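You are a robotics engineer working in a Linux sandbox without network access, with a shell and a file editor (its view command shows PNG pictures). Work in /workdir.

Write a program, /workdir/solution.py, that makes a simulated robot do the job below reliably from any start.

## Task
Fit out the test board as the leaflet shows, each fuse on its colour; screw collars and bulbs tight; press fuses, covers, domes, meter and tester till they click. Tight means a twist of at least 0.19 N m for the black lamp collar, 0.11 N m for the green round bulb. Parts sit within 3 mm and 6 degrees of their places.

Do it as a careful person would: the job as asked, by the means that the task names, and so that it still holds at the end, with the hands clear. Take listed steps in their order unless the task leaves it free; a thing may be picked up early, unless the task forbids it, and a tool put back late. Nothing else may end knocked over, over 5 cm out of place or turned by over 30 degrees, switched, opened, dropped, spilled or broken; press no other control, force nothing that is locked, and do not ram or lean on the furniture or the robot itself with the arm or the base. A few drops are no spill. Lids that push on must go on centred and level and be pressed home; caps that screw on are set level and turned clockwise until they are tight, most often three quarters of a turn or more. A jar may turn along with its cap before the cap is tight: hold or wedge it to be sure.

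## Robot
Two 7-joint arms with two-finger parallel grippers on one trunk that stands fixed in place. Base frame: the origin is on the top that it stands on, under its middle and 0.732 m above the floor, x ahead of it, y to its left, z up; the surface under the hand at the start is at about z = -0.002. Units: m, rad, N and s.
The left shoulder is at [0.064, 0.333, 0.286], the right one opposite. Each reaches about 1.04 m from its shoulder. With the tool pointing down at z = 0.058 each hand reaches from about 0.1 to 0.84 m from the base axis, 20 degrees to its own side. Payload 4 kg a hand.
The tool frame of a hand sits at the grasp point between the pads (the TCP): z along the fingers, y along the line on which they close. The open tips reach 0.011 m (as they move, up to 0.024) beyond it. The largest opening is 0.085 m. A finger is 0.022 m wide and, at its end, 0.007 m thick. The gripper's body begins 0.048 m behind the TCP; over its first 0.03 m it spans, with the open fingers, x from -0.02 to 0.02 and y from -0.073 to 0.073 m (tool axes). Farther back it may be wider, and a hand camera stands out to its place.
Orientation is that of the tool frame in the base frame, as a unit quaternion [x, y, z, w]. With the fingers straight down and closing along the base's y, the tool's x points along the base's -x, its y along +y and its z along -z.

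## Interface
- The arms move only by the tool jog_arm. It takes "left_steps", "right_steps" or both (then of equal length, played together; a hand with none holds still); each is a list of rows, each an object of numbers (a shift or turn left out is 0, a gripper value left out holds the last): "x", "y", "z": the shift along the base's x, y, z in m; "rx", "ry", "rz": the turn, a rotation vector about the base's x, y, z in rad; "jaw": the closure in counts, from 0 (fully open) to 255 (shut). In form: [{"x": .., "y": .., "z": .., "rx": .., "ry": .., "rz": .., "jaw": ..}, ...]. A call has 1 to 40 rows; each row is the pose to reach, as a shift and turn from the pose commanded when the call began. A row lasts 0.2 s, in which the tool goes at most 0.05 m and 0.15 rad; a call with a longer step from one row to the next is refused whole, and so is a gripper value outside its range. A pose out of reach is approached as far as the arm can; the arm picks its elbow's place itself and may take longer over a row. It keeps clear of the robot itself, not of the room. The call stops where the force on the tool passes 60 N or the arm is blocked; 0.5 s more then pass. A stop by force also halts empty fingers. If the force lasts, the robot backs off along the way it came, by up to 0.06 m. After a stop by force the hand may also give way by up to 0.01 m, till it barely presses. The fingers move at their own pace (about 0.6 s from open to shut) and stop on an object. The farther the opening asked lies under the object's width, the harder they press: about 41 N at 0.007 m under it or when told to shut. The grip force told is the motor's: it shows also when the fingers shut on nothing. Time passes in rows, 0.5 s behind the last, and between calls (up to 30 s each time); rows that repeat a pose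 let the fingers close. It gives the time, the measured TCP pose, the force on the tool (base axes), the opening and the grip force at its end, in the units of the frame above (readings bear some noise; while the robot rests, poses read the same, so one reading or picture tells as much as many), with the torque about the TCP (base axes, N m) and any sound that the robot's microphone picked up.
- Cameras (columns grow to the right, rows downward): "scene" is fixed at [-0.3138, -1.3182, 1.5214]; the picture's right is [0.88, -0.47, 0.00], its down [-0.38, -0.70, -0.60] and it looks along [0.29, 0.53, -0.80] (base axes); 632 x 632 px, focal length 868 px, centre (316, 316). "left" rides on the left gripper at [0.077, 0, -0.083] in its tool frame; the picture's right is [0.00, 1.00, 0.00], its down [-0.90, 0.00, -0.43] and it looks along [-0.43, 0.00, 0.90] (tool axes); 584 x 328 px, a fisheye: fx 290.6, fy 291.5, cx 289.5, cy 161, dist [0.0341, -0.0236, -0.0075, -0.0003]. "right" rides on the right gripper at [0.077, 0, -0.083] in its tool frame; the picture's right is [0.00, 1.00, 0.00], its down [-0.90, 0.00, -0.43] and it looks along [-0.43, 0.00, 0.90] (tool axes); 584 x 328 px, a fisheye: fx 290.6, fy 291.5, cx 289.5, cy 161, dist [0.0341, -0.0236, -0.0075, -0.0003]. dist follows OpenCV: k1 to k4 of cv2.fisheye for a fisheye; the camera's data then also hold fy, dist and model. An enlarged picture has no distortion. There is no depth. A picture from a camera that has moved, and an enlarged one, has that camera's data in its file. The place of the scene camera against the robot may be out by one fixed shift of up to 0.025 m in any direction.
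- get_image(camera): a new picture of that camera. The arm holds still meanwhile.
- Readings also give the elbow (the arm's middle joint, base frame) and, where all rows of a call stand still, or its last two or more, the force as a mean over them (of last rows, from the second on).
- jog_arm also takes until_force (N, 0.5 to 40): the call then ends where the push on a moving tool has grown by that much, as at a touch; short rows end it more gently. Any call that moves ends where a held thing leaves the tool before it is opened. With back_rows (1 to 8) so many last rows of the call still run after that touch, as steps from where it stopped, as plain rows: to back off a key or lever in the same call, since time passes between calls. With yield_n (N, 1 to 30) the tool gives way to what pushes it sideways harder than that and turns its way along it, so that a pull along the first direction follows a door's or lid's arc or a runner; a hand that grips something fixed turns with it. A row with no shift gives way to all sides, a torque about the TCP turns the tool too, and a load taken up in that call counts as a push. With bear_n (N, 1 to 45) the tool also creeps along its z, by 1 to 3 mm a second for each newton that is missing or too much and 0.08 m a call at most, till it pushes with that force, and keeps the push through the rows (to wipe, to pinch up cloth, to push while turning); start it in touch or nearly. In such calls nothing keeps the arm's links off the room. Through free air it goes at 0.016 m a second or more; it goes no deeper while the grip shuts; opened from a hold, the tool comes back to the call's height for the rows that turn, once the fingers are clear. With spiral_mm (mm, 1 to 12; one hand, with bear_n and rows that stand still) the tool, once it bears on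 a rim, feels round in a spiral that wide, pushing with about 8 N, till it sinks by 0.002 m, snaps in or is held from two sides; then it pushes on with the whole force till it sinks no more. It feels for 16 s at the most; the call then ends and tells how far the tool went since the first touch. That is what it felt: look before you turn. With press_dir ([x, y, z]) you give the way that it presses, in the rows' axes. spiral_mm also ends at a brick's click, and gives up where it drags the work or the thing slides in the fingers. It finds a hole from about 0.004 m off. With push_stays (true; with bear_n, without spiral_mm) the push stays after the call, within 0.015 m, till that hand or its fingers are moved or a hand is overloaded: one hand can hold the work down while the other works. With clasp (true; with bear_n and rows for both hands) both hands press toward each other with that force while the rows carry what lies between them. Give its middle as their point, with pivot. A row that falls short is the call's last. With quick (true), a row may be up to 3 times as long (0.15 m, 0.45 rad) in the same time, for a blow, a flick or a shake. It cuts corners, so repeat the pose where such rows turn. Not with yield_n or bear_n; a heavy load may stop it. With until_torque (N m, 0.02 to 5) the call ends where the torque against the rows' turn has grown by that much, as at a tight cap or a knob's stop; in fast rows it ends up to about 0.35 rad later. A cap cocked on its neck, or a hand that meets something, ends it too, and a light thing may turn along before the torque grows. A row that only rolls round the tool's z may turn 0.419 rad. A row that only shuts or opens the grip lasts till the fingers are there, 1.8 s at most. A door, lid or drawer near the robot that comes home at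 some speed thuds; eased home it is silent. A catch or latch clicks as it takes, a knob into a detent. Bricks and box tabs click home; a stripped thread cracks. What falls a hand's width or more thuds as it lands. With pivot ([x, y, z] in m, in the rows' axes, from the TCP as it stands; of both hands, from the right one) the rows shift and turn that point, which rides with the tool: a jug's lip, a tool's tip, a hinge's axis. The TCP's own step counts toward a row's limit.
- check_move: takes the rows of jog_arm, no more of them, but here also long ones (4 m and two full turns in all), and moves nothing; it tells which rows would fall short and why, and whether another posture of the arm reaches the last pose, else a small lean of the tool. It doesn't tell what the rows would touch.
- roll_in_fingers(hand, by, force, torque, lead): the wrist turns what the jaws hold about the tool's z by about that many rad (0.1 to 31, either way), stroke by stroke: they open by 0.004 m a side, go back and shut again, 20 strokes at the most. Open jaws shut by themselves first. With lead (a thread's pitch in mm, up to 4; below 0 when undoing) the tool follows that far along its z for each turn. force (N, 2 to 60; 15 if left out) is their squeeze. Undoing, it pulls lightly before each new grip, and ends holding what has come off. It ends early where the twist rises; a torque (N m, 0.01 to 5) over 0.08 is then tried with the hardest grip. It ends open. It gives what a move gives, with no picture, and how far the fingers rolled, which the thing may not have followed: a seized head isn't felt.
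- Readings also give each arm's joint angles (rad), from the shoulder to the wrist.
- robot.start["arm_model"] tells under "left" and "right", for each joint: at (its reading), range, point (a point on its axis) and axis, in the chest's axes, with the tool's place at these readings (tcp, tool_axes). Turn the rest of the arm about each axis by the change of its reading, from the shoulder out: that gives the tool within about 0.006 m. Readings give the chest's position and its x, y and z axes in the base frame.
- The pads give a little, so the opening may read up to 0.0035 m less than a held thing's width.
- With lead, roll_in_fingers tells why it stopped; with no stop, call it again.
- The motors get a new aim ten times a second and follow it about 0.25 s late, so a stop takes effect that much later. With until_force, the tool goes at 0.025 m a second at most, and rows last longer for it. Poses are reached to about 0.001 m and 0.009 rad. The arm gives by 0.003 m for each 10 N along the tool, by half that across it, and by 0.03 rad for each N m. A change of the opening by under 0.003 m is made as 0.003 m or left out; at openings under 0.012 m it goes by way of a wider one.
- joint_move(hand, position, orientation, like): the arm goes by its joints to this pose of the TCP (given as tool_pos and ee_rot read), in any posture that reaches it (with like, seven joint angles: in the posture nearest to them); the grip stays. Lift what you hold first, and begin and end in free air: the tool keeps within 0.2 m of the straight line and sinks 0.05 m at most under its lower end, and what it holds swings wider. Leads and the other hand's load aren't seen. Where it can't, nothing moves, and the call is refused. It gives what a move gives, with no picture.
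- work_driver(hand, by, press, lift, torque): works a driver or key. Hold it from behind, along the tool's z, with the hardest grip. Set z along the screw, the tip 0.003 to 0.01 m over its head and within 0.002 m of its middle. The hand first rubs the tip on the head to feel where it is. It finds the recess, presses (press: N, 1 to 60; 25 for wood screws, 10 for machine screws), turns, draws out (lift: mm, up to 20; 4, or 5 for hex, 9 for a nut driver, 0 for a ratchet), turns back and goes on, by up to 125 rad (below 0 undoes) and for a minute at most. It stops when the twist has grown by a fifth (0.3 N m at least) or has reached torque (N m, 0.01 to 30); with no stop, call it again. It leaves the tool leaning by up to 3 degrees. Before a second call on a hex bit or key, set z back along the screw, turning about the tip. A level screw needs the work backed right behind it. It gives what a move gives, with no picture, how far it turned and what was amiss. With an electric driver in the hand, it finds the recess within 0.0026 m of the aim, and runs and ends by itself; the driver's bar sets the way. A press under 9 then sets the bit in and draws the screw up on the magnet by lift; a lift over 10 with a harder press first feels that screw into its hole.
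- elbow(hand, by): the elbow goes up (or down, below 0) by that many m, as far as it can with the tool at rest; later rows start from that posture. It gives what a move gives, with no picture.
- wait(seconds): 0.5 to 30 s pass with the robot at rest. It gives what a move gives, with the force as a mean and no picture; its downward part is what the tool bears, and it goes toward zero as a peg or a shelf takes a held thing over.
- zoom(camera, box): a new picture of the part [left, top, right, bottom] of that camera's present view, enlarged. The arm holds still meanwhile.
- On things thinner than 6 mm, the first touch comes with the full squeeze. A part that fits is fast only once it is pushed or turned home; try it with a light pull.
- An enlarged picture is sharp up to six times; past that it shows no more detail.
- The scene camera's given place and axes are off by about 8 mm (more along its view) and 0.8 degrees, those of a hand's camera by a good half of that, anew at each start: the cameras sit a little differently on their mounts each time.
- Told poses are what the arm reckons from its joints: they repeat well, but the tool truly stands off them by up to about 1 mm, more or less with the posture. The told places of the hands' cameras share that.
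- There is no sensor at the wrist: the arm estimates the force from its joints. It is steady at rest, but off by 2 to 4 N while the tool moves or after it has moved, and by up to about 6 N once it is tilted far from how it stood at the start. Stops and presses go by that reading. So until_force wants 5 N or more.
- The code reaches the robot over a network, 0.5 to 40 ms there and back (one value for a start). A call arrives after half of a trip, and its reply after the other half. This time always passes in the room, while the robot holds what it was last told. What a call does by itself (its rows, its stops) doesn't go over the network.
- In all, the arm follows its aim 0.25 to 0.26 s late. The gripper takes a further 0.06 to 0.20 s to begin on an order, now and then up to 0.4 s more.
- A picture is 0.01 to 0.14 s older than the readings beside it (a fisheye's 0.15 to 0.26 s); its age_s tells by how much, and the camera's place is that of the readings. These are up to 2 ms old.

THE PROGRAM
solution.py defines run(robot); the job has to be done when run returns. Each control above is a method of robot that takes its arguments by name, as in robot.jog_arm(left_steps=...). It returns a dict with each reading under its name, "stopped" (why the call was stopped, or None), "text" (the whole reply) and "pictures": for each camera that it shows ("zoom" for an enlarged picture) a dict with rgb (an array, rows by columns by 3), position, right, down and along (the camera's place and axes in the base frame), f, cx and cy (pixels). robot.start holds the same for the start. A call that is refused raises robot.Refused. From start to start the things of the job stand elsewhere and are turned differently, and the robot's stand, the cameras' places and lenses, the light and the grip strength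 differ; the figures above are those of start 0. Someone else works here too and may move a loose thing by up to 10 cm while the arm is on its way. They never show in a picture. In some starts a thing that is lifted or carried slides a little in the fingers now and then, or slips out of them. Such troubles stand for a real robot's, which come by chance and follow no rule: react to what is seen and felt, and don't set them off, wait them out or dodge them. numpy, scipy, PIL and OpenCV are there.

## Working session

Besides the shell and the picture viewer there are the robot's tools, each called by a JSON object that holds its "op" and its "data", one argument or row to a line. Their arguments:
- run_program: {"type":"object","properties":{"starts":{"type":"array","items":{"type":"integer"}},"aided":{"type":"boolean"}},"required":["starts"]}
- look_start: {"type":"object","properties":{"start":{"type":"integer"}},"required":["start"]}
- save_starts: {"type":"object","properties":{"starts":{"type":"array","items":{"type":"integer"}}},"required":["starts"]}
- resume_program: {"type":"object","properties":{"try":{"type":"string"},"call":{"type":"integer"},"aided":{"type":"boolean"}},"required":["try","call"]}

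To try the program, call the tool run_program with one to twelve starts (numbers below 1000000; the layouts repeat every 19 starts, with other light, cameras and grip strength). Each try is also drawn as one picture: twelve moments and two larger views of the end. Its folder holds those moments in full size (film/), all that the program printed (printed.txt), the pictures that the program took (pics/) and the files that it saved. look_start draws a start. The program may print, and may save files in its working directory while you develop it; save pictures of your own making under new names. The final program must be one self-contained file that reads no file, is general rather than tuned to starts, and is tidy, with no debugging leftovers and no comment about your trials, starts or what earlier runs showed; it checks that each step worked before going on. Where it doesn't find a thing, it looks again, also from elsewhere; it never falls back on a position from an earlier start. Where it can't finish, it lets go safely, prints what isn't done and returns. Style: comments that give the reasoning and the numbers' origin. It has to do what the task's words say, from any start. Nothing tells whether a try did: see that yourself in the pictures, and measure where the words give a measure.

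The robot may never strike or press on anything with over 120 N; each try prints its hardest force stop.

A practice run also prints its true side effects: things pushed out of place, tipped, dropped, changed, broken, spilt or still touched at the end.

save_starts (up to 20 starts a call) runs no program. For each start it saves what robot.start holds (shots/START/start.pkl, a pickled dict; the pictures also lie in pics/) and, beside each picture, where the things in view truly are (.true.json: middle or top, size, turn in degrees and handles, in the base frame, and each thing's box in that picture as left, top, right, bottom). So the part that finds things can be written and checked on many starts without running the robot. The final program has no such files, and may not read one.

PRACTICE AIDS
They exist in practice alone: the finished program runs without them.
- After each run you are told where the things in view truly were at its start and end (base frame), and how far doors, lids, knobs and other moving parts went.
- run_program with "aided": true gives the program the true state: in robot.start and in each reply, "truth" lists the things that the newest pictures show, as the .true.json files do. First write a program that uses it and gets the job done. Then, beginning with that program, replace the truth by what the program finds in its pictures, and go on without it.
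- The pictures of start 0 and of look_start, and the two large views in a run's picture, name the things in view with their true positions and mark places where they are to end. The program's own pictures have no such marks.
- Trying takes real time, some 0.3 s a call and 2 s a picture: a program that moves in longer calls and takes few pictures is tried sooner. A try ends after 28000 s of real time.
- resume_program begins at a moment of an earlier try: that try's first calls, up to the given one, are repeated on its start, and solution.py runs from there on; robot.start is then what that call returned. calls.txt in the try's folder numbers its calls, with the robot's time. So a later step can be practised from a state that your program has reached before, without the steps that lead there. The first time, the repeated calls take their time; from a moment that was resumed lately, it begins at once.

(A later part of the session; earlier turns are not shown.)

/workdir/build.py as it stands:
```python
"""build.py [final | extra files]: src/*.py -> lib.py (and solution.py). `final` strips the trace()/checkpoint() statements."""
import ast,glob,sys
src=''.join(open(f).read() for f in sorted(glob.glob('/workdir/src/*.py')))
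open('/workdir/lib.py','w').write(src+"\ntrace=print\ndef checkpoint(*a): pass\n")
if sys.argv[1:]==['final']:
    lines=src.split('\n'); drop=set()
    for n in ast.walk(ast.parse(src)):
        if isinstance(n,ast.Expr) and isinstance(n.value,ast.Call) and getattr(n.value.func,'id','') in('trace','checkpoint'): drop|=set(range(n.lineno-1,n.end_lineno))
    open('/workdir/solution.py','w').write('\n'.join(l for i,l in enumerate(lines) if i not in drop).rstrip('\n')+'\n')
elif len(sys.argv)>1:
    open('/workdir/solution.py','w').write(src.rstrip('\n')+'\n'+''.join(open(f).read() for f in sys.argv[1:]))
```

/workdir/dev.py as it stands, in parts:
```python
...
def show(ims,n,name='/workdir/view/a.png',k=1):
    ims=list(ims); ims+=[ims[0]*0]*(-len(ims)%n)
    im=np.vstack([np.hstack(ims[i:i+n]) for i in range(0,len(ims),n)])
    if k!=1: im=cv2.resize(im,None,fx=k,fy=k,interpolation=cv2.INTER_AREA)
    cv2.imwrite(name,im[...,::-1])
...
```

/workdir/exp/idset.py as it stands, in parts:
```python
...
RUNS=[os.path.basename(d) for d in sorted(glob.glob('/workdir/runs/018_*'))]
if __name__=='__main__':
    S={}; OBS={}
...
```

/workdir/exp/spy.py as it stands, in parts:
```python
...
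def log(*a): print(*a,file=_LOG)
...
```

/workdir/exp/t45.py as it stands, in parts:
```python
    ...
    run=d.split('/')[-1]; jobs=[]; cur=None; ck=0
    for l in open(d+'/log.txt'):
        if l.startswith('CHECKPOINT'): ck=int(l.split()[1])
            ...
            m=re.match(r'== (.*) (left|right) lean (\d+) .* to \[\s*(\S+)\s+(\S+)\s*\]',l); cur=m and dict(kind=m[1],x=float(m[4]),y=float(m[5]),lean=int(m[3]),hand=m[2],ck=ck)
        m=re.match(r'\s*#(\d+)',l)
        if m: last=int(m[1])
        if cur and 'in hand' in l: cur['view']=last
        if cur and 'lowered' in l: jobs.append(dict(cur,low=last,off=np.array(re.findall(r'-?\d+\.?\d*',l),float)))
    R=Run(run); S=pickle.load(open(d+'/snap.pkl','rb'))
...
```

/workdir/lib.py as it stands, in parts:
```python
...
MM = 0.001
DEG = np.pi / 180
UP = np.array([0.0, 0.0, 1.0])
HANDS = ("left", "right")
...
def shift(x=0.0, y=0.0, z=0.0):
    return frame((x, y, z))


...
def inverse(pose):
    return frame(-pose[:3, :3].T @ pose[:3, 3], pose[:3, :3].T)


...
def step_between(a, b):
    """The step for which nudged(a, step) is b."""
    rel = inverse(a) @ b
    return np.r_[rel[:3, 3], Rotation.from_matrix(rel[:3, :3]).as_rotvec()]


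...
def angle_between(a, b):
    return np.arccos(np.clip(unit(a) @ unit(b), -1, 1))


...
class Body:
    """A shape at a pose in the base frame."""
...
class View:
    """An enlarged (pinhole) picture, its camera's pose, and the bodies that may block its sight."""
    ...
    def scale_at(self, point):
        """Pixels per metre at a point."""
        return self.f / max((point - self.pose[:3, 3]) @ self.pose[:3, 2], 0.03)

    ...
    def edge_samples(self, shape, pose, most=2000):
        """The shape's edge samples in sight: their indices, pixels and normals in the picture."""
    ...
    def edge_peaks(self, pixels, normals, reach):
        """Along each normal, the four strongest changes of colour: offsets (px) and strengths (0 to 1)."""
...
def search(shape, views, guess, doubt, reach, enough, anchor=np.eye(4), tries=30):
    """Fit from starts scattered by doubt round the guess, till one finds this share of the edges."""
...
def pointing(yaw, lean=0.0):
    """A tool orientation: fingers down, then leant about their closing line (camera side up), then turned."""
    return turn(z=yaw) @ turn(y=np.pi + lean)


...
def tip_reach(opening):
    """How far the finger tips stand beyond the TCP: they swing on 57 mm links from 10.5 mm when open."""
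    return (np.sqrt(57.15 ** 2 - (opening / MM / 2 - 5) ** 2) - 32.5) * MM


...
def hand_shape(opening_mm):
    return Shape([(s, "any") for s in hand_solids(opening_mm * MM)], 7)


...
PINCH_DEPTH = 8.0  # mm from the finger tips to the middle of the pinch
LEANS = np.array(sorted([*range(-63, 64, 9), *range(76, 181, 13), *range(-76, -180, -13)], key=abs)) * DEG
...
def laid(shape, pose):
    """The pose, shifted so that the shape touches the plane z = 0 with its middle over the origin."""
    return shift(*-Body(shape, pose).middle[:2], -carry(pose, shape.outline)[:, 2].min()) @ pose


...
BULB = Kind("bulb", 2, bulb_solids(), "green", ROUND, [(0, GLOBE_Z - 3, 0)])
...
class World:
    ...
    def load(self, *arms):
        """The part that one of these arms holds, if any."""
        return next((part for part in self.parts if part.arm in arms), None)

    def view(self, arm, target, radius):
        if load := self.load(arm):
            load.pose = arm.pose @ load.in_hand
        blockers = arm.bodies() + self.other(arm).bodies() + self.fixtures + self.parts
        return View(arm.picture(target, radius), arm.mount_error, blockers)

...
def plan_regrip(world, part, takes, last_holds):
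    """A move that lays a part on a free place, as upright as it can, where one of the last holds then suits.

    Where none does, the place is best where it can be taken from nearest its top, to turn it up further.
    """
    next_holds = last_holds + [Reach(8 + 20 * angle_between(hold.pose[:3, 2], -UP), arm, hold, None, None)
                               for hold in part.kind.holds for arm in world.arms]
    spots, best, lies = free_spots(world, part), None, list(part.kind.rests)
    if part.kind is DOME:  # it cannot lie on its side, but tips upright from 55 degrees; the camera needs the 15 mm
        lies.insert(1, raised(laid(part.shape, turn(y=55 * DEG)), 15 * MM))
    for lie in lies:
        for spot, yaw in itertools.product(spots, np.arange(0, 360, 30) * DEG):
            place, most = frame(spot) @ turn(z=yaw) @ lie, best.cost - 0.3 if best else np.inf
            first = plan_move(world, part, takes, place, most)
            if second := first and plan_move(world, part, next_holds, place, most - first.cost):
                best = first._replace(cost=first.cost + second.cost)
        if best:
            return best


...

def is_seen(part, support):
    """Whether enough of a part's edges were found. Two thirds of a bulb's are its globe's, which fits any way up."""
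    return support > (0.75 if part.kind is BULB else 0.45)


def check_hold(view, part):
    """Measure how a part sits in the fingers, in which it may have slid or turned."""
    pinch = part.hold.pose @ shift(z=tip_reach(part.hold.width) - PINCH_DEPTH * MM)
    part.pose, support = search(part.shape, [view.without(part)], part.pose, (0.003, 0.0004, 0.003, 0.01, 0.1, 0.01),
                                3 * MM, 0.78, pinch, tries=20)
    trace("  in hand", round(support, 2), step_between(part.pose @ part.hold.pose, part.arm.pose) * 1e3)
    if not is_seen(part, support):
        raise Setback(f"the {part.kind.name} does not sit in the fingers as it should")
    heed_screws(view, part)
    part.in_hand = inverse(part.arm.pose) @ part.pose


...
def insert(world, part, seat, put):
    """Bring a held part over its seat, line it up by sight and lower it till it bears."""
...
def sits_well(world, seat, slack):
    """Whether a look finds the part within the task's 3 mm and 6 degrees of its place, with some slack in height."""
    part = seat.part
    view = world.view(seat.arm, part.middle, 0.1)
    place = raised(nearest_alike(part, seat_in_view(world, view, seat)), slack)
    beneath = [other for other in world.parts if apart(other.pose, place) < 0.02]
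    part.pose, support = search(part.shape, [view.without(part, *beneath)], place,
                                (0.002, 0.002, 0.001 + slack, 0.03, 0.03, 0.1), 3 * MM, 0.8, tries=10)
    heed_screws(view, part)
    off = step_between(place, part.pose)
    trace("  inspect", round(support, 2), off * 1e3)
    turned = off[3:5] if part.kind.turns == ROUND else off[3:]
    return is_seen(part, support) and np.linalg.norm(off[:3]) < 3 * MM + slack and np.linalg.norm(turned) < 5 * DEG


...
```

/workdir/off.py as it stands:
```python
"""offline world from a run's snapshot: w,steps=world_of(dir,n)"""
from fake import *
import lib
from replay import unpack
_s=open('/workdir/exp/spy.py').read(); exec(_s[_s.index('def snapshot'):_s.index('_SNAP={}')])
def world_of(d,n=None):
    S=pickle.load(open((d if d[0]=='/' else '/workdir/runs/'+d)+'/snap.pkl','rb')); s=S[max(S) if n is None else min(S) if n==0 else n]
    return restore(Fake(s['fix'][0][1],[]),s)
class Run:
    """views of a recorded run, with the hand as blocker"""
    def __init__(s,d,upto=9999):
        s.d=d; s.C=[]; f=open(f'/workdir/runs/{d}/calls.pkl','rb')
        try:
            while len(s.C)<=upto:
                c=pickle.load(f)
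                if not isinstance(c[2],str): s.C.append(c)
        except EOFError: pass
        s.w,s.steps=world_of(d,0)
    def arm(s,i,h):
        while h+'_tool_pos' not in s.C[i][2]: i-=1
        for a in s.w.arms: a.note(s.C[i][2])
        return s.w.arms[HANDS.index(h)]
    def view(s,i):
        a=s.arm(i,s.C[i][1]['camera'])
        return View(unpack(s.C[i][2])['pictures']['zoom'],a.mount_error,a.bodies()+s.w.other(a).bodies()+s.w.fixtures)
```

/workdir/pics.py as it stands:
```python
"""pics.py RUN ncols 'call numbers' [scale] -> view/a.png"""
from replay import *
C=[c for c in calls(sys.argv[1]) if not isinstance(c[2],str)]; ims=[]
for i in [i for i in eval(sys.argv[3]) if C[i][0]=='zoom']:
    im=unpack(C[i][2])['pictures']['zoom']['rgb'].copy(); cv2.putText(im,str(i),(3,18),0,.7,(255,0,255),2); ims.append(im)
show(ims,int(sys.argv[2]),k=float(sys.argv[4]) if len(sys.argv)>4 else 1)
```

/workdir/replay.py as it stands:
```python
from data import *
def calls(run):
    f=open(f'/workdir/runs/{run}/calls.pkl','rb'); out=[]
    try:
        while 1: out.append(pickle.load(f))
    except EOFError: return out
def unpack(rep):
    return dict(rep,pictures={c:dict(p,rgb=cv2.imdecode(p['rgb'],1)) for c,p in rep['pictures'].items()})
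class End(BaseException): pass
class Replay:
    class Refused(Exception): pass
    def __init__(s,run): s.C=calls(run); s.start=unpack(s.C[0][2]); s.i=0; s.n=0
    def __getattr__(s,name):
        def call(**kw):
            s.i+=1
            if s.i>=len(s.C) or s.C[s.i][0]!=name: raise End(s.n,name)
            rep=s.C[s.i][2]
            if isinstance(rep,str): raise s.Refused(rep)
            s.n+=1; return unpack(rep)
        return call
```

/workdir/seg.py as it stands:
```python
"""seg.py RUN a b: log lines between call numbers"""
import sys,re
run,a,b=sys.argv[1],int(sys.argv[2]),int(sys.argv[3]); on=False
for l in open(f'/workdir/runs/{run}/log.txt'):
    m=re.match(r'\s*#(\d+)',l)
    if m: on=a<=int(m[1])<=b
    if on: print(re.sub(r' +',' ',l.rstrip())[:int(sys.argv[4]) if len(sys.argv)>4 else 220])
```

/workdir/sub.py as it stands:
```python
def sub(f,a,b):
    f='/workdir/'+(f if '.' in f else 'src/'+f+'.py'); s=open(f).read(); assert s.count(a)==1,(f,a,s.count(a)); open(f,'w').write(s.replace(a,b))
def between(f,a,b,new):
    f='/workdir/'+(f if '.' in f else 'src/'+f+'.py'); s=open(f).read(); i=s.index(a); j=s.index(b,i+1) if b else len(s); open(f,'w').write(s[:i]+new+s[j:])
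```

```bash
cd /workdir && python3 seg.py 034_start209 420 436 160 | grep -v "identify" | head -40; python3 pics.py 034_start209 3 "[428,430,436,438,442]" 0.8; cp view/a.png view/b.png; python3 seg.py 034_start202 455 468 150 | grep "zoom\|in hand"; python3 seg.py 034_start207 478 486 150 | grep "zoom\|in hand"
```

```text
 #420 zoom r
 board 0.66 [ 0.78 -0.02 -0.06]
 inspect 0.8 [-0.09 -0.12 0.14 -4.15 6.05 1.52]
CHECKPOINT 420 cpu 89 real 1212
== bulb right lean 9 cost 1.37 0.55 to [ 52. -52.]
 #421 889.4 jog_arm r {'rows': 2, 'dz': 0.0} [ 324.5 -489.5 130.3] F [0.6, 2.6, 0.7] Tz -0.05 w 54.2 0.2
 #422 893.9 joint_move r {} [ 265. -566.5 125.1] F [0.2, 2.9, 0.9] Tz -0.03 w 54.2 0.1
 #423 zoom r
 #424 zoom r
 #425 zoom r
 #426 zoom r
 #427 zoom r
 settle 0.97 [ 266.28 -555.65 36.83]
 #428 896.0 jog_arm r {'rows': 3, 'dz': -0.1} [ 262.7 -568.2 125.3] F [-0.6, 2.1, 1.9] Tz -0.13 w 54.2 0.0
 #429 898.2 jog_arm r {'until_force': 8.0, 'rows': 8, 'dz': -29.8} [ 261.9 -567.6 95.2] F [0.6, 3.5, 0.9] Tz 0.04 w 54.2 0.0
 #430 zoom r
 settle 0.94 [ 266.51 -556.76 35.51]
 #431 899.6 jog_arm r {'rows': 4, 'dz': -0.1} [ 262.9 -565.6 95.1] F [0.6, 4.5, 2.8] Tz 0.03 w 54.2 0.0
 #432 901.9 jog_arm r {'until_force': 8.0, 'rows': 9, 'dz': -34.7} [ 262.8 -565.6 60.4] F [1.1, 3.1, 1.8] Tz 0.06 w 54.2 0.1
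 #433 903.7 jog_arm r {'rows': 2, 'dz': 0.0} [ 262.9 -565.7 60.7] F [0.9, 3.0, 1.9] Tz 0.04 w 44.9 42.3
 #434 905.2 jog_arm r {'rows': 5, 'dz': 70.0} [ 262.5 -565.4 130.4] F [1.7, 1.6, 1.8] Tz 0.01 w 44.9 41.7
 #435 908.2 joint_move r {} [ 320.8 -401.3 159.3] F [1.0, 3.2, -0.2] Tz -0.1 w 44.9 41.5
 #436 zoom r
 in hand 0.81 [ -0. -0.38 -0.26 -0.79 -22.55 -0.15]
 board 0.72 [ 0.54 0.47 -0.19]
 #462 zoom r
 in hand 0.71 [ 0.48 -0.17 -1.77 -1.33 -36.84 5.65]
 #465 zoom r
 in hand 0.67 [ 0.62 -0.3 -1.76 -0.26 -27.4 3.29]
 #484 zoom r
 in hand 0.64 [ 0.32 -0.27 -1.05 2.67 -41.69 -0.57]
```

View /workdir/view/b.png

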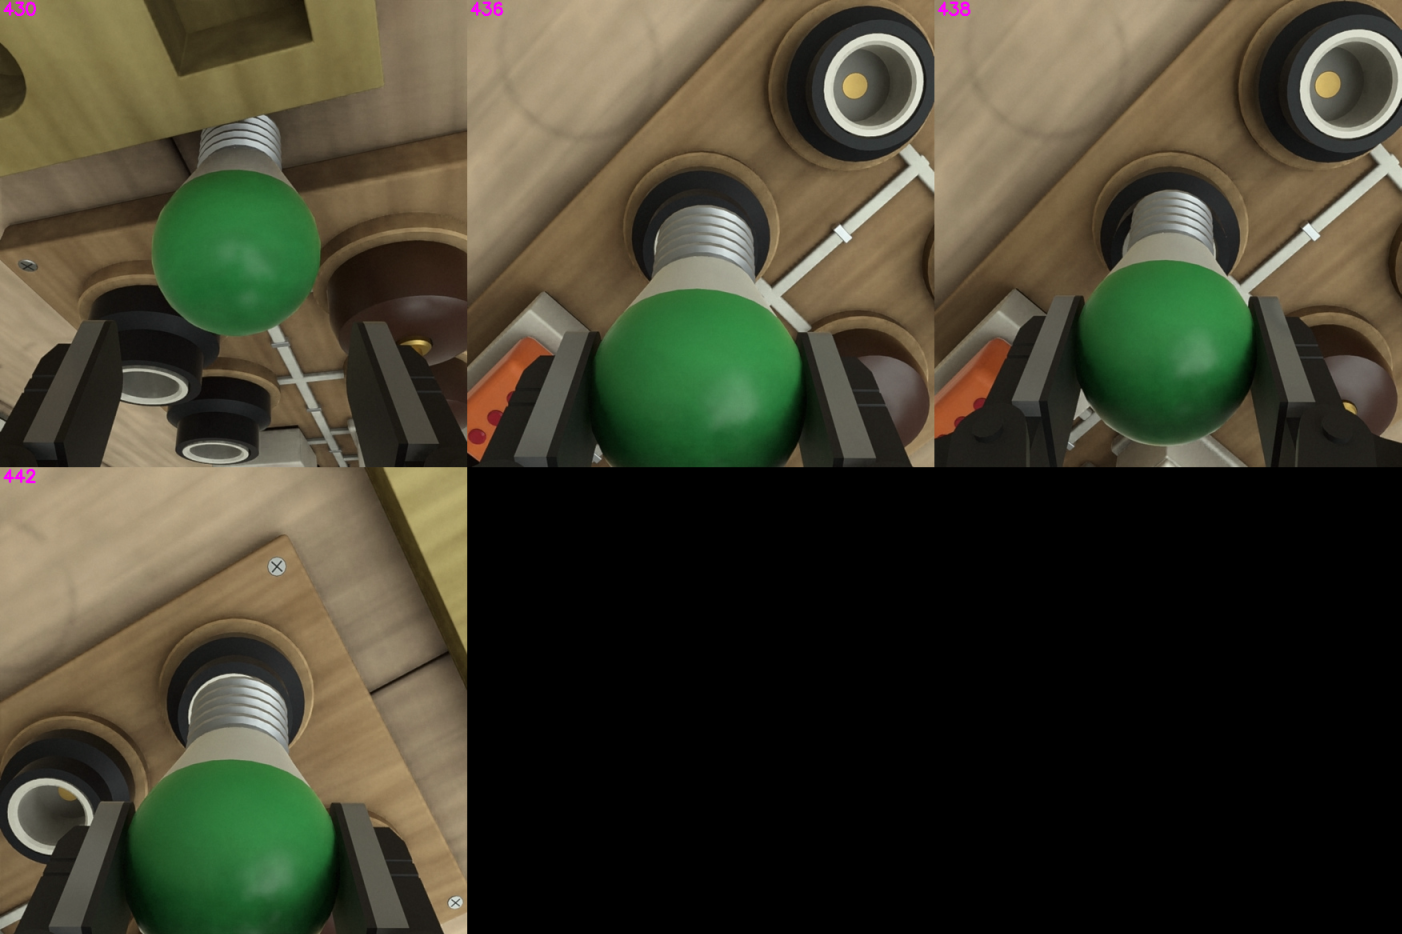

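```bash
cd /workdir && sed -n '/def snapshot/,/_SNAP={}/p' exp/spy.py; cat > exp/t47.py <<'E'
import sys,glob,time; sys.path.insert(0,'/workdir')
from off import *
from lib import *
import lib
lib.trace=lambda *a:None
for d in sorted(glob.glob('/workdir/runs/'+sys.argv[1])):
    run=d.split('/')[-1]; jobs=[]; cur=None; ck=0
    for l in open(d+'/log.txt'):
        if l.startswith('CHECKPOINT'): ck=int(l.split()[1])
        if l.startswith('=='):
            m=re.match(r'== (bulb) (left|right) lean (\d+) .* to \[\s*(\S+)\s+(\S+)\s*\]',l); cur=m and dict(y=float(m[5]),lean=int(m[3]),hand=m[2],ck=ck,views=[],low=[])
            if cur: jobs.append(cur)
        m=re.match(r'\s*#(\d+)',l)
        if m: last=int(m[1])
        if cur and 'in hand' in l: cur['views'].append((last,float(l.split()[2])))
        if cur and 'lowered' in l: cur['low'].append(float(re.findall(r'-?\d+\.?\d*',l)[2]))
    R=Run(run); w=R.w
    for j in jobs:
        out=[]
        for i,s0 in j['views'][:2]:
            v=R.view(i); arm=w.arms[HANDS.index(j['hand'])]
            hold=min(BULB.holds,key=lambda h:angle_between((arm.pose@inverse(h.pose))[:3,2],UP))
            pose=arm.pose@inverse(hold.pose); pinch=hold.pose@shift(z=tip_reach(hold.width)-PINCH_DEPTH*MM); o=f'#{i} {s0}:'
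            for roll in (0.01,0.06):
                p,s=search(BULB.shape,[v],pose,(0.003,0.0004,0.003,roll,0.1,roll),3*MM,0.78,pinch,tries=20)
                o+=f' {s:.2f}({(inverse(arm.pose)@p)[1,2]/DEG:.1f},{step_between(pose,p)[4]/DEG:.1f})'
            out.append(o)
        print(run[2:3]+run[9:],j['lean'],' | '.join(out),j['low'],flush=True)
E
timeout 570 python3 exp/t47.py '03[34]*'
```

```text
def snapshot(world,steps):
    sh=[BOARD,RACK,LEAFLET,WALL,OTHER_WORK]
    return dict(bench=world.bench,mount=[a.mount_error for a in world.arms],lens=[{k:a.lens[k] for k in('f','cx','cy')} for a in world.arms],fix=[(sh.index(b.shape),b.pose) for b in world.fixtures[1:]],
      parts=[(KINDS.index(p.kind),p.pose,p.askew,p.fitted) for p in world.parts],done=[[s.done for s in st] for st in steps])
def restore(robot,d):
    world=World(robot); steps=world.steps; sh=[BOARD,RACK,LEAFLET,WALL,OTHER_WORK]
    world.fixtures[1:]=[Body(sh[i],p) for i,p in d['fix']]; world.board=world.fixtures[1]; world.bench=d['bench']
    for a,m,l in zip(world.arms,d['mount'],d['lens']): a.mount_error=m; a.lens=dict(a.lens,**l)
    for k,p,a,f in d['parts']: world.parts.append(Part(KINDS[k],p,a)); world.parts[-1].fitted=f
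    for st,D in zip(steps,d['done']):
        for s,x in zip(st,D):
            s.done=x; s.arm=world.arms[1]; s.part=next((p for p in world.parts if p.fitted and p.kind is s.kind and apart(p.pose,world.board.pose@s.pose)<.035),None)
    return world,steps
_SNAP={}
3155 54 #508 0.95: 0.96(-0.0,-0.5) 0.96(-0.1,-0.5) | #510 0.93: 0.95(-0.0,-0.9) 0.94(-0.4,-0.9) [6.92]
3155 63 #540 0.83: 0.85(0.2,2.1) 0.83(0.4,2.0) | #542 0.81: 0.82(0.3,0.7) 0.82(0.3,0.6) [7.44]
3172 63 #430 0.95: 0.95(0.0,0.9) 0.95(0.7,1.0) | #432 0.91: 0.91(0.0,0.9) 0.90(0.3,0.9) [19.49, 18.8, 18.72, 0.86]
3172 63 #479 0.84: 0.85(-0.0,0.3) 0.85(-0.1,0.3) | #481 0.86: 0.87(-0.0,-0.2) 0.87(-0.0,-0.1) [6.88]
3174 54 #493 0.97: 0.97(0.0,-0.3) 0.97(0.2,-0.2) | #495 0.98: 0.98(0.0,-1.1) 0.98(0.1,-1.0) [24.77, 24.43, 24.39, 24.43, 24.23]
3174 56 #514 0.94: 0.95(0.0,-0.3) 0.95(0.1,-0.2) | #516 0.94: 0.93(0.0,-0.1) 0.93(0.1,-0.1) [23.21, 22.89, 22.9, 22.87, 23.29]
3174 63 #558 0.66: 0.65(-0.1,-4.4) 0.65(-0.3,-4.4) []
3174 63 #561 0.65: 0.62(-0.2,-4.2) 0.64(-0.5,-4.0) []
3174 54 #587 0.93: 0.93(0.0,-1.1) 0.93(0.4,-1.1) | #589 0.94: 0.94(0.0,-1.2) 0.94(0.3,-1.1) [8.09]
3174 63 #622 0.88: 0.87(0.1,-1.6) 0.91(1.8,-2.5) | #624 0.88: 0.90(0.0,1.6) 0.90(-1.0,0.8) [5.92]
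3183 63 #442 0.69: 0.69(0.0,1.6) 0.69(0.0,1.6) []
3183 63 #445 0.74: 0.75(0.2,0.3) 0.75(0.4,0.3) []
3183 36 #471 0.86: 0.86(-0.3,0.1) 0.86(-0.5,0.1) | #473 0.89: 0.92(-0.2,0.8) 0.91(-0.5,0.9) [7.27]
3183 63 #520 0.89: 0.90(-0.0,-1.5) 0.90(-1.0,-2.3) | #522 0.89: 0.89(-0.1,-1.9) 0.88(-0.3,-1.9) [7.37]
3184 54 #397 0.92: 0.93(0.0,-0.1) 0.94(0.5,-0.2) | #399 0.92: 0.92(0.0,-0.1) 0.92(0.5,-0.1) [6.81]
3184 63 #431 0.83: 0.85(-0.0,-1.5) 0.87(1.2,-2.5) | #433 0.9: 0.89(0.1,-2.2) 0.90(0.7,-2.5) [6.09]
3185 63 #420 0.8: 0.78(0.1,-0.3) 0.79(0.2,-0.1) | #422 0.8: 0.82(0.1,-0.5) 0.81(0.1,-1.1) [7.08]
3185 45 #457 0.77: 0.76(0.2,1.9) 0.77(0.4,2.0) | #459 0.85: 0.84(-0.2,1.3) 0.82(-0.3,1.3) [7.53]
3186 27 #442 0.86: 0.86(-0.5,1.2) 0.84(-0.8,1.2) | #444 0.86: 0.88(0.3,1.4) 0.88(0.6,1.4) [5.99]
3186 63 #473 0.87: 0.87(-0.0,-1.8) 0.87(-0.3,-2.0) | #475 0.88: 0.89(0.0,-1.2) 0.88(-0.1,-1.1) [5.68]
3187 54 #432 0.93: 0.92(0.0,-1.0) 0.92(0.3,-1.0) | #434 0.89: 0.89(0.0,-0.3) 0.89(0.1,-0.0) [5.72]
3187 63 #467 0.89: 0.89(-0.1,0.2) 0.89(-0.1,-0.0) | #469 0.88: 0.88(-0.1,0.3) 0.89(-0.6,0.3) [6.52]
3188 63 #406 0.79: 0.80(0.0,2.5) 0.79(-0.0,2.6) | #408 0.8: 0.80(-0.1,0.5) 0.80(-0.1,0.5) [6.57]
3188 27 #468 0.86: 0.86(0.0,0.8) 0.92(-1.6,1.5) | #470 0.87: 0.87(-0.4,1.6) 0.90(-1.3,1.6) [6.29]
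3189 63 #441 0.88: 0.88(0.0,-0.3) 0.89(-0.4,-1.9) | #443 0.84: 0.83(0.0,-0.1) 0.84(0.2,-0.1) [6.3]
3189 36 #477 0.84: 0.85(-0.5,1.7) 0.84(-0.9,1.1) | #479 0.84: 0.83(-0.0,0.8) 0.84(-0.8,0.9) [8.04]
3193 54 #491 0.95: 0.95(0.0,-1.0) 0.95(0.1,-1.0) | #493 0.95: 0.94(0.0,-0.8) 0.95(0.0,-0.9) [7.68]
3193 63 #525 0.75: 0.74(-0.0,2.7) 0.78(0.5,2.9) | #527 0.84: 0.83(0.1,0.8) 0.83(0.2,0.9) [7.13]
3200 63 #490 0.84: 0.85(0.0,-0.1) 0.85(0.1,-0.2) | #492 0.86: 0.87(0.0,-0.4) 0.87(-0.1,-0.6) [18.79, 18.91, 18.18, 7.22]
3200 63 #549 0.86: 0.86(0.0,-1.3) 0.87(0.2,-1.3) | #551 0.86: 0.87(0.1,-1.1) 0.87(0.5,-1.1) [7.28]
4201 63 #445 0.93: 0.93(0.0,-1.3) 0.92(0.7,-1.3) | #447 0.93: 0.93(0.0,-1.8) 0.94(1.4,-2.4) [6.22]
4201 54 #505 0.94: 0.94(0.0,0.7) 0.93(0.6,0.7) | #507 0.96: 0.95(0.0,0.4) 0.95(0.5,0.4) [6.89]
4202 63 #462 0.71: 0.71(0.2,2.1) 0.73(0.4,2.2) []
4202 63 #465 0.67: 0.68(0.1,1.4) 0.68(0.2,1.6) []
4202 36 #491 0.89: 0.89(-0.4,0.7) 0.90(-0.6,0.3) | #493 0.86: 0.87(-0.2,1.5) 0.86(-0.3,1.4) [6.63]
4202 63 #540 0.88: 0.86(0.0,0.2) 0.86(0.2,0.2) | #542 0.89: 0.90(-0.0,-0.3) 0.89(-0.4,-0.4) [0.88]
4203 54 #393 0.94: 0.95(0.0,-2.1) 0.95(0.3,-2.2) | #395 0.93: 0.94(0.0,0.8) 0.94(-0.1,0.6) [7.08]
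4203 63 #427 0.9: 0.90(0.0,-0.4) 0.90(0.1,-0.4) | #429 0.92: 0.91(-0.0,-1.8) 0.92(1.2,-1.1) [5.98]
4204 54 #424 0.79: 0.78(-0.1,2.1) 0.79(-0.1,2.1) | #426 0.76: 0.76(-0.3,1.2) 0.77(-0.6,0.8) [7.04]
4204 54 #457 0.78: 0.78(-0.3,1.1) 0.78(-0.6,0.9) | #459 0.84: 0.84(-0.2,1.8) 0.83(-0.7,1.7) [6.43]
4205 36 #398 0.92: 0.92(0.0,0.5) 0.92(0.1,0.4) | #400 0.93: 0.93(0.0,0.4) 0.93(0.2,0.3) [6.34]
4205 63 #431 0.9: 0.90(0.0,-0.8) 0.90(0.1,-0.8) | #433 0.86: 0.87(0.0,-1.1) 0.87(0.3,-0.9) [7.02]
4206 54 #436 0.95: 0.95(0.0,-1.2) 0.95(0.2,-1.3) | #438 0.94: 0.94(0.0,-0.2) 0.94(0.5,-0.3) [5.59]
4206 63 #471 0.9: 0.91(0.0,1.0) 0.92(0.7,0.3) | #473 0.94: 0.95(-0.0,0.8) 0.95(-0.4,0.8) [6.21]
4207 54 #451 0.93: 0.93(0.0,-1.9) 0.93(0.1,-1.9) | #453 0.89: 0.89(-0.0,-1.1) 0.89(-0.2,-1.3) [8.14]
4207 63 #484 0.64: 0.63(-0.2,2.3) 0.65(-0.5,2.4) []
4207 27 #513 0.77: 0.77(-0.3,0.9) 0.78(1.0,0.8) | #515 0.82: 0.81(-0.4,1.1) 0.81(-0.7,1.0) [7.36]
4208 63 #476 0.93: 0.93(-0.1,-0.9) 0.93(-0.6,-1.7) | #478 0.92: 0.93(0.1,-1.4) 0.93(0.0,-1.6) [5.65]
4208 36 #513 0.85: 0.85(-0.1,1.7) 0.83(-0.8,0.9) | #515 0.86: 0.81(-0.2,1.3) 0.83(-1.0,0.7) [7.52]
4209 9 #436 0.81: 0.80(0.0,1.6) 0.82(0.1,2.4) | #438 0.66: 0.81(0.0,0.0) 0.84(-0.1,0.3) []
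4209 8 #442 0.74: 0.75(0.0,1.5) 0.76(0.4,2.4) []
4210 63 #427 0.93: 0.93(0.0,-0.8) 0.93(-0.0,-0.9) | #429 0.87: 0.87(0.0,-0.8) 0.87(0.2,-0.7) [6.97]
4210 63 #468 0.92: 0.93(-0.1,-1.3) 0.93(0.2,-1.1) | #470 0.87: 0.88(-0.1,0.9) 0.88(-1.2,0.7) [6.4]
4211 63 #455 0.94: 0.95(0.0,-0.2) 0.94(1.2,-1.3) | #457 0.95: 0.95(0.0,0.3) 0.95(0.7,0.3) [6.29]
4211 45 #514 0.89: 0.89(-0.0,2.3) 0.89(-0.0,2.3) | #516 0.86: 0.84(0.0,0.8) 0.85(0.6,1.0) [19.7, 7.04]
4212 54 #488 0.91: 0.91(-0.0,-0.4) 0.91(-0.3,-0.4) | #490 0.94: 0.94(-0.0,0.0) 0.94(-0.3,0.2) [8.08]
4212 63 #519 0.77: 0.77(0.2,1.9) 0.77(0.3,1.9) | #521 0.8: 0.80(0.3,1.2) 0.81(0.5,1.2) [6.93]
```

```bash
cd /workdir && cat > exp/t48.py <<'E'
import sys,glob,time; sys.path.insert(0,'/workdir')
from off import *
from lib import *
import lib
lib.trace=lambda *a:None
out=[]
for d in sorted(glob.glob('/workdir/runs/03[234]*')):
    run=d.split('/')[-1]; jobs=[]; cur=None; ck=0
    for l in open(d+'/log.txt'):
        if l.startswith('=='):
            m=re.match(r'== (bulb) (left|right) lean (\d+) .* to \[\s*(\S+)\s+(\S+)\s*\]',l); cur=m and dict(y=float(m[5]),lean=int(m[3]),hand=m[2],ck=ck,views=[],low=[])
            if cur: jobs.append(cur)
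        m=re.match(r'\s*#(\d+)',l)
        if m: last=int(m[1])
        if cur and 'in hand' in l: cur['views'].append((last,float(l.split()[2])))
        if cur and 'lowered' in l: cur['low'].append(float(re.findall(r'-?\d+\.?\d*',l)[2]))
    R=Run(run); w=R.w
    for j in jobs:
        for i,s0 in j['views'][:2]:
            v=R.view(i); arm=w.arms[HANDS.index(j['hand'])]
            out.append(dict(run=run,i=i,s0=s0,pic=unpack(R.C[i][2])['pictures']['zoom'],mount=arm.mount_error,tool=arm.pose,opening=arm.opening,low=j['low']))
pickle.dump(out,open('/tmp/bulbs.pkl','wb')); print(len(out))
E
python3 exp/t48.py; cat > exp/t49.py <<'E'
import sys,glob,time; sys.path.insert(0,'/workdir')
from off import *
from lib import *
D=pickle.load(open('/tmp/bulbs.pkl','rb'))
def setup(d):
    v=View(d['pic'],d['mount'],[Body(hand_shape(round(d['opening']/MM)),d['tool'])])
    k=min(range(len(BULB.holds)),key=lambda k:angle_between((d['tool']@inverse(BULB.holds[k].pose))[:3,2],UP)); hold=BULB.holds[k]
    return v,d['tool']@inverse(hold.pose),hold.pose@shift(z=tip_reach(hold.width)-PINCH_DEPTH*MM),round(LEANS[k]/DEG)
def draw(shape,names):
    ims=[]
    for d in D:
        if (d['run'][9:],d['i']) in names:
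            v,pose,pinch,lean=setup(d)
            p,s=search(shape,[v],pose,(0.003,0.0004,0.003,.01,0.1,.01),3*MM,0.78,pinch,tries=20)
            k=2; im=cv2.resize(v.rgb,None,fx=k,fy=k,interpolation=cv2.INTER_CUBIC); im=(255*(im/255)**0.8).astype('u1')
            i,px,nm=v.edge_samples(shape,p); sc=v.scale_at(p[:3,3]); pl,st=v.edge_peaks(px,nm,0.9*MM*sc); ok=(st*(abs(pl)<0.6*MM*sc)).max(1)
            for (x,y),o in zip(px,ok): cv2.circle(im,(int((x+.5)*k),int((y+.5)*k)),2,(0,0,255) if o>.5 else (255,0,0),-1)
            c=((px.min(0)+px.max(0))*k/2); im=cv2.getRectSubPix(im,(660,760),tuple(c)); cv2.putText(im,f"{d['run'][9:]} {d['i']} {lean} {s:.2f}",(3,18),0,.7,(255,0,255),2); ims.append(im)
    show(ims,3,k=.85)
N=[('202',462),('207',484),('209',442),('204',426),('207',513),('174',558)]
if __name__=='__main__': draw(BULB.shape,N)
E
python3 exp/t49.py
```

```text
158
```

View /workdir/view/a.png

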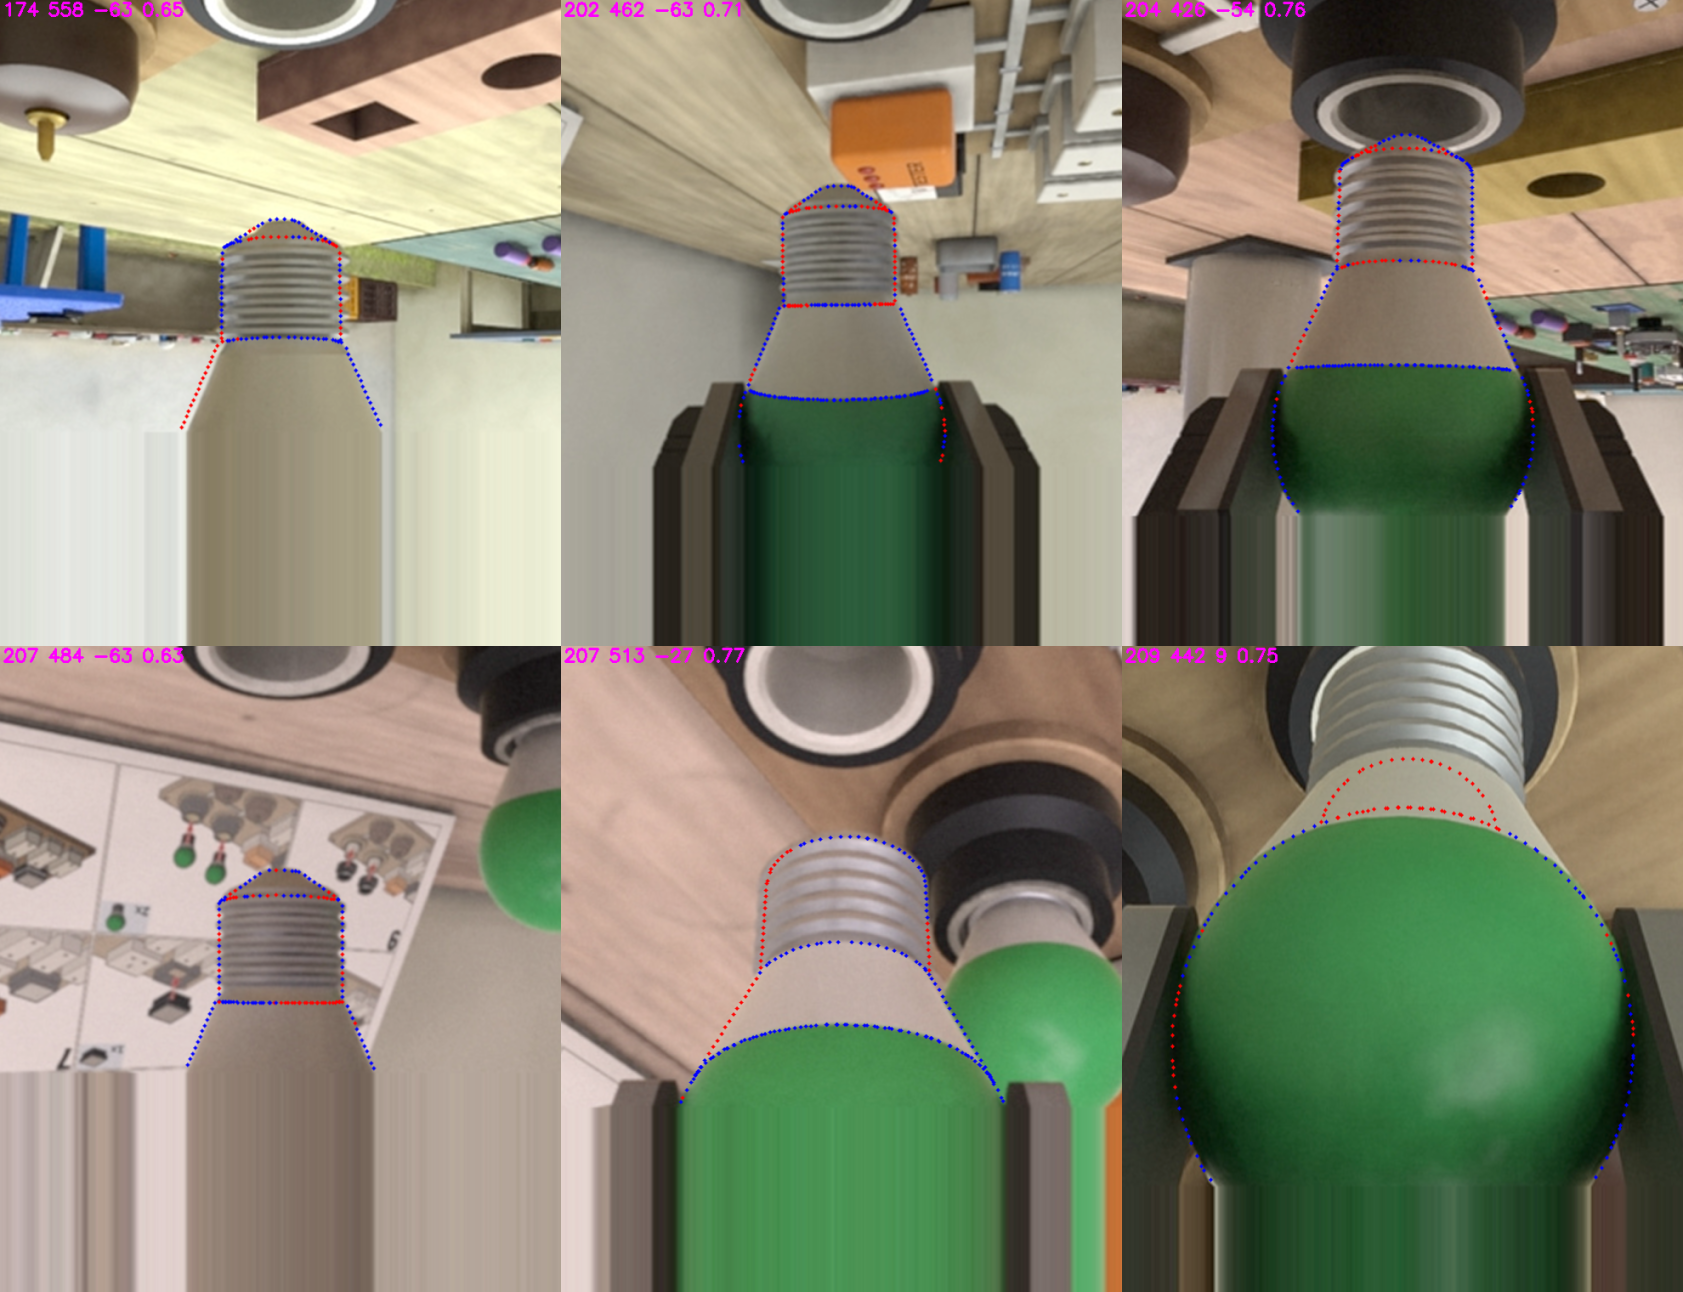

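```bash
cd /workdir && python3 - <<'E'
from sub import *
between('80_handling','def is_seen(','def check_hold','''def is_seen(view, part, support):
    """Whether enough of a part's edges were found.

    From above, two thirds of a bulb's edges are its globe's, which fits any way up.
    """
    from_above = angle_between(view.pose[:3, 3] - part.middle, part.pose[:3, 2]) < 55 * DEG
    return support > (0.75 if part.kind is BULB and from_above else 0.45)


''')
sub('80_handling','if not is_seen(part, support)','if not is_seen(view, part, support)')
sub('85_job','''    return is_seen(part, support) and np.linalg.norm(off[:3]) < 3 * MM + slack and np.linalg.norm(turned) < 5 * DEG''',
'''    return (is_seen(view, part, support) and np.linalg.norm(off[:3]) < 3 * MM + slack
            and np.linalg.norm(turned) < 5 * DEG)''')
sub('80_handling','''    for lie in lies:
        for spot, yaw in''','''    if part.arm:  # failing all else, it is set down as the hand can lean it, and topples the rest of the way
        lies += [laid(part.shape, pointing(0, lean * DEG) @ part.in_hand) for lean in (55, -55, 30, -30, 0)]
    for lie in lies:
        for spot, yaw in''')
E
python3 build.py; python3 seg.py 034_start201 126 165 170 | grep -v "identify\|zoom" | head -60
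```

```text
 #126 260.1 joint_move r {} [304.8 17.5 117.6] F [0.3, -0.4, -0.8] Tz 0.05 w 20.5 51.8
 in hand 0.9 [-0.19 0.45 -0.07 -1.12 -6.27 3.75]
 board 0.96 [-0.33 -0.12 -0.46]
 #128 261.8 jog_arm r {'rows': 5, 'dz': -49.3} [304.1 17.2 68.5] F [-0.5, 2.4, -1.5] Tz 0.24 w 20.5 52.2
 in hand 0.95 [-0.15 0.58 0.35 -1.56 -6.02 3.12]
 board 0.93 [0.43 0.12 0.27]
 #130 263.4 jog_arm r {'until_force': 8.0, 'rows': 7, 'dz': -22.7} [304.2 17.5 57.8] F [-0.4, -1.0, 0.4] Tz 0.11 w 20.5 52.1 stopped in row 5 (right hand): touch
 lowered [-0.79 0.14 10.04]
 #131 264.5 jog_arm r {'rows': 3, 'dz': 10.9} [304.9 17.5 69.1] F [-0.5, -0.6, -0.1] Tz -0.02 w 20.5 51.9
 in hand 0.93 [-0.4 0.32 0.47 -0.62 3.18 3.66]
 board 0.93 [0.42 0.06 0.06]
 #133 266.1 jog_arm r {'until_force': 8.0, 'rows': 7, 'dz': -23.2} [303.9 17.6 57.5] F [-1.1, -1.8, -1.2] Tz -0.02 w 20.5 52.1 stopped in row 5 (right hand): touch
 lowered [-0. -0.1 9.95]
 #134 268.6 jog_arm r {'bear_n': 22, 'rows': 10, 'dz': 0.0} [305.5 17.4 52.3] F [-1.4, -5.6, 21.2] Tz 0.18 w 20.5 52.1
 #135 271.1 jog_arm r {'bear_n': 32, 'rows': 10, 'dz': 0.0} [305.5 17.4 52.3] F [-2.7, -7.8, 31.5] Tz 0.16 w 20.5 52.5
 #136 273.6 jog_arm r {'bear_n': 6, 'rows': 10, 'dz': 0.0} [305.4 17.4 52.3] F [0.4, -2.9, 5.6] Tz 0.17 w 20.5 51.7
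 #137 275.2 jog_arm r {'rows': 2, 'dz': 0.0} [305.4 17.3 52.3] F [-0.2, -1.0, -1.6] Tz 0.08 w 31.2 0.1
 #138 276.7 jog_arm r {'rows': 5, 'dz': 70.0} [304.6 18.1 119.4] F [0.5, 0.3, -1.0] Tz 0.05 w 31.2 0.1
 #139 278.0 jog_arm r {'rows': 2, 'dz': 0.0} [304. 17.6 119.4] F [-0.1, 0.5, 0.6] Tz 0.03 w 0.0 37.9
 #140 279.4 jog_arm r {'rows': 4, 'dz': -30.4} [307. 17.9 89.5] F [0.7, 0.4, 0.0] Tz 0.11 w 0.0 38.3
 #141 281.1 jog_arm r {'until_force': 8.0, 'rows': 7, 'dz': -25.0} [307.4 18.1 69.3] F [0.0, -0.5, 0.1] Tz 0.13 w 0.0 41.5 stopped in row 6 (right hand): touch
 #142 283.6 jog_arm r {'bear_n': 30, 'rows': 10, 'dz': 0.0} [307.4 18.2 69. ] F [-3.5, -6.0, 30.0] Tz 0.12 w 0.0 42.1
 #143 286.2 jog_arm r {'bear_n': 40, 'rows': 10, 'dz': 0.0} [307.5 18.3 68.9] F [-4.7, -7.6, 38.7] Tz 0.13 w 0.0 41.5
 #144 288.7 jog_arm r {'bear_n': 45, 'rows': 10, 'dz': 0.0} [307.5 18.3 68.9] F [-5.4, -8.7, 44.9] Tz 0.14 w 0.0 41.5
 #145 290.2 jog_arm r {'rows': 5, 'dz': -2.1} [307.5 18.3 68.9] F [-5.8, -9.7, 49.3] Tz 0.14 w 0.0 42.1
 #146 292.7 jog_arm r {'bear_n': 6, 'rows': 10, 'dz': 0.0} [307.5 18.2 69.2] F [-0.8, -1.2, 6.3] Tz 0.16 w 0.0 41.5
 #147 294.2 jog_arm r {'rows': 5, 'dz': 70.0} [307.5 17.5 137.1] F [2.0, -0.4, -1.6] Tz 0.05 w 0.0 38.5
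SETBACK the red fuse does not sit as it should
CHECKPOINT 147 cpu 31 real 393
== red fuse right lean 0 cost 0.15 0.35 to [-52. 150.]
 #148 296.0 jog_arm r {'rows': 2, 'dz': 0.0} [307.5 17.4 136.8] F [2.0, -0.2, -1.5] Tz 0.06 w 31.9 0.1
 #149 298.2 joint_move r {} [298.5 17.6 122.7] F [3.3, 0.0, -0.7] Tz -0.05 w 31.9 0.0
 settle 0.9 [296.99 17.83 35.57]
 #152 301.0 jog_arm r {'until_force': 8.0, 'rows': 10, 'dz': -35.0} [299.7 17.8 86.5] F [0.9, -1.6, -1.5] Tz 0.02 w 31.9 0.1
 settle 0.88 [297.1 17.41 35.68]
 #154 303.4 jog_arm r {'until_force': 8.0, 'rows': 9, 'dz': -34.9} [300.3 17.6 52.4] F [2.7, 0.5, -1.1] Tz 0.12 w 31.9 0.1
 #155 304.8 jog_arm r {'rows': 2, 'dz': 0.0} [300.3 17.7 52.3] F [2.4, 1.3, -0.9] Tz 0.13 w 20.5 51.2
 #156 306.3 jog_arm r {'rows': 5, 'dz': 70.0} [299.9 17.7 122.2] F [0.0, 1.1, -1.1] Tz 0.08 w 20.5 52.0
 #157 307.6 joint_move r {} [297.4 17.4 116.8] F [2.6, 0.6, -0.3] Tz 0.32 w 20.5 52.1
 in hand 0.86 [ 0.06 0.7 0.3 -2.63 -1.29 0.26]
 board 0.96 [0.5 0.57 0.72]
 #159 309.3 jog_arm r {'rows': 5, 'dz': -48.6} [297.5 17.6 68.9] F [3.8, -0.3, -1.9] Tz 0.18 w 20.5 51.9
 in hand 0.85 [-0.31 0.43 0.48 -2.55 -5.45 -0.66]
 board 0.94 [ 0.44 -0. 0.07]
 #161 311.0 jog_arm r {'until_force': 8.0, 'rows': 7, 'dz': -23.8} [297.9 17.4 53.6] F [2.1, 0.4, -2.9] Tz 0.22 w 20.5 51.8 stopped in row 5 (right hand): touch
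 lowered [0.38 0.11 6.9 ]
 #162 313.5 jog_arm r {'bear_n': 22, 'rows': 10, 'dz': 0.0} [298.3 17.6 47.6] F [-1.4, -4.2, 21.9] Tz 0.1 w 20.5 51.8 heard: snap
 #163 316.0 jog_arm r {'bear_n': 6, 'rows': 10, 'dz': 0.0} [298.3 17.6 47.6] F [1.9, -1.9, 6.8] Tz 0.12 w 20.5 51.9
 #164 317.6 jog_arm r {'rows': 2, 'dz': 0.0} [298.3 17.5 47.6] F [2.2, 1.2, -1.3] Tz 0.12 w 31.2 0.1
 #165 319.1 jog_arm r {'rows': 5, 'dz': 70.0} [297.5 17. 113.9] F [1.0, -0.6, -0.7] Tz -0.01 w 31.2 0.0
CHECKPOINT 165 cpu 32 real 423
== fuse cover right lean 0 cost 0.05 0.19 to [-52. 34.]
```

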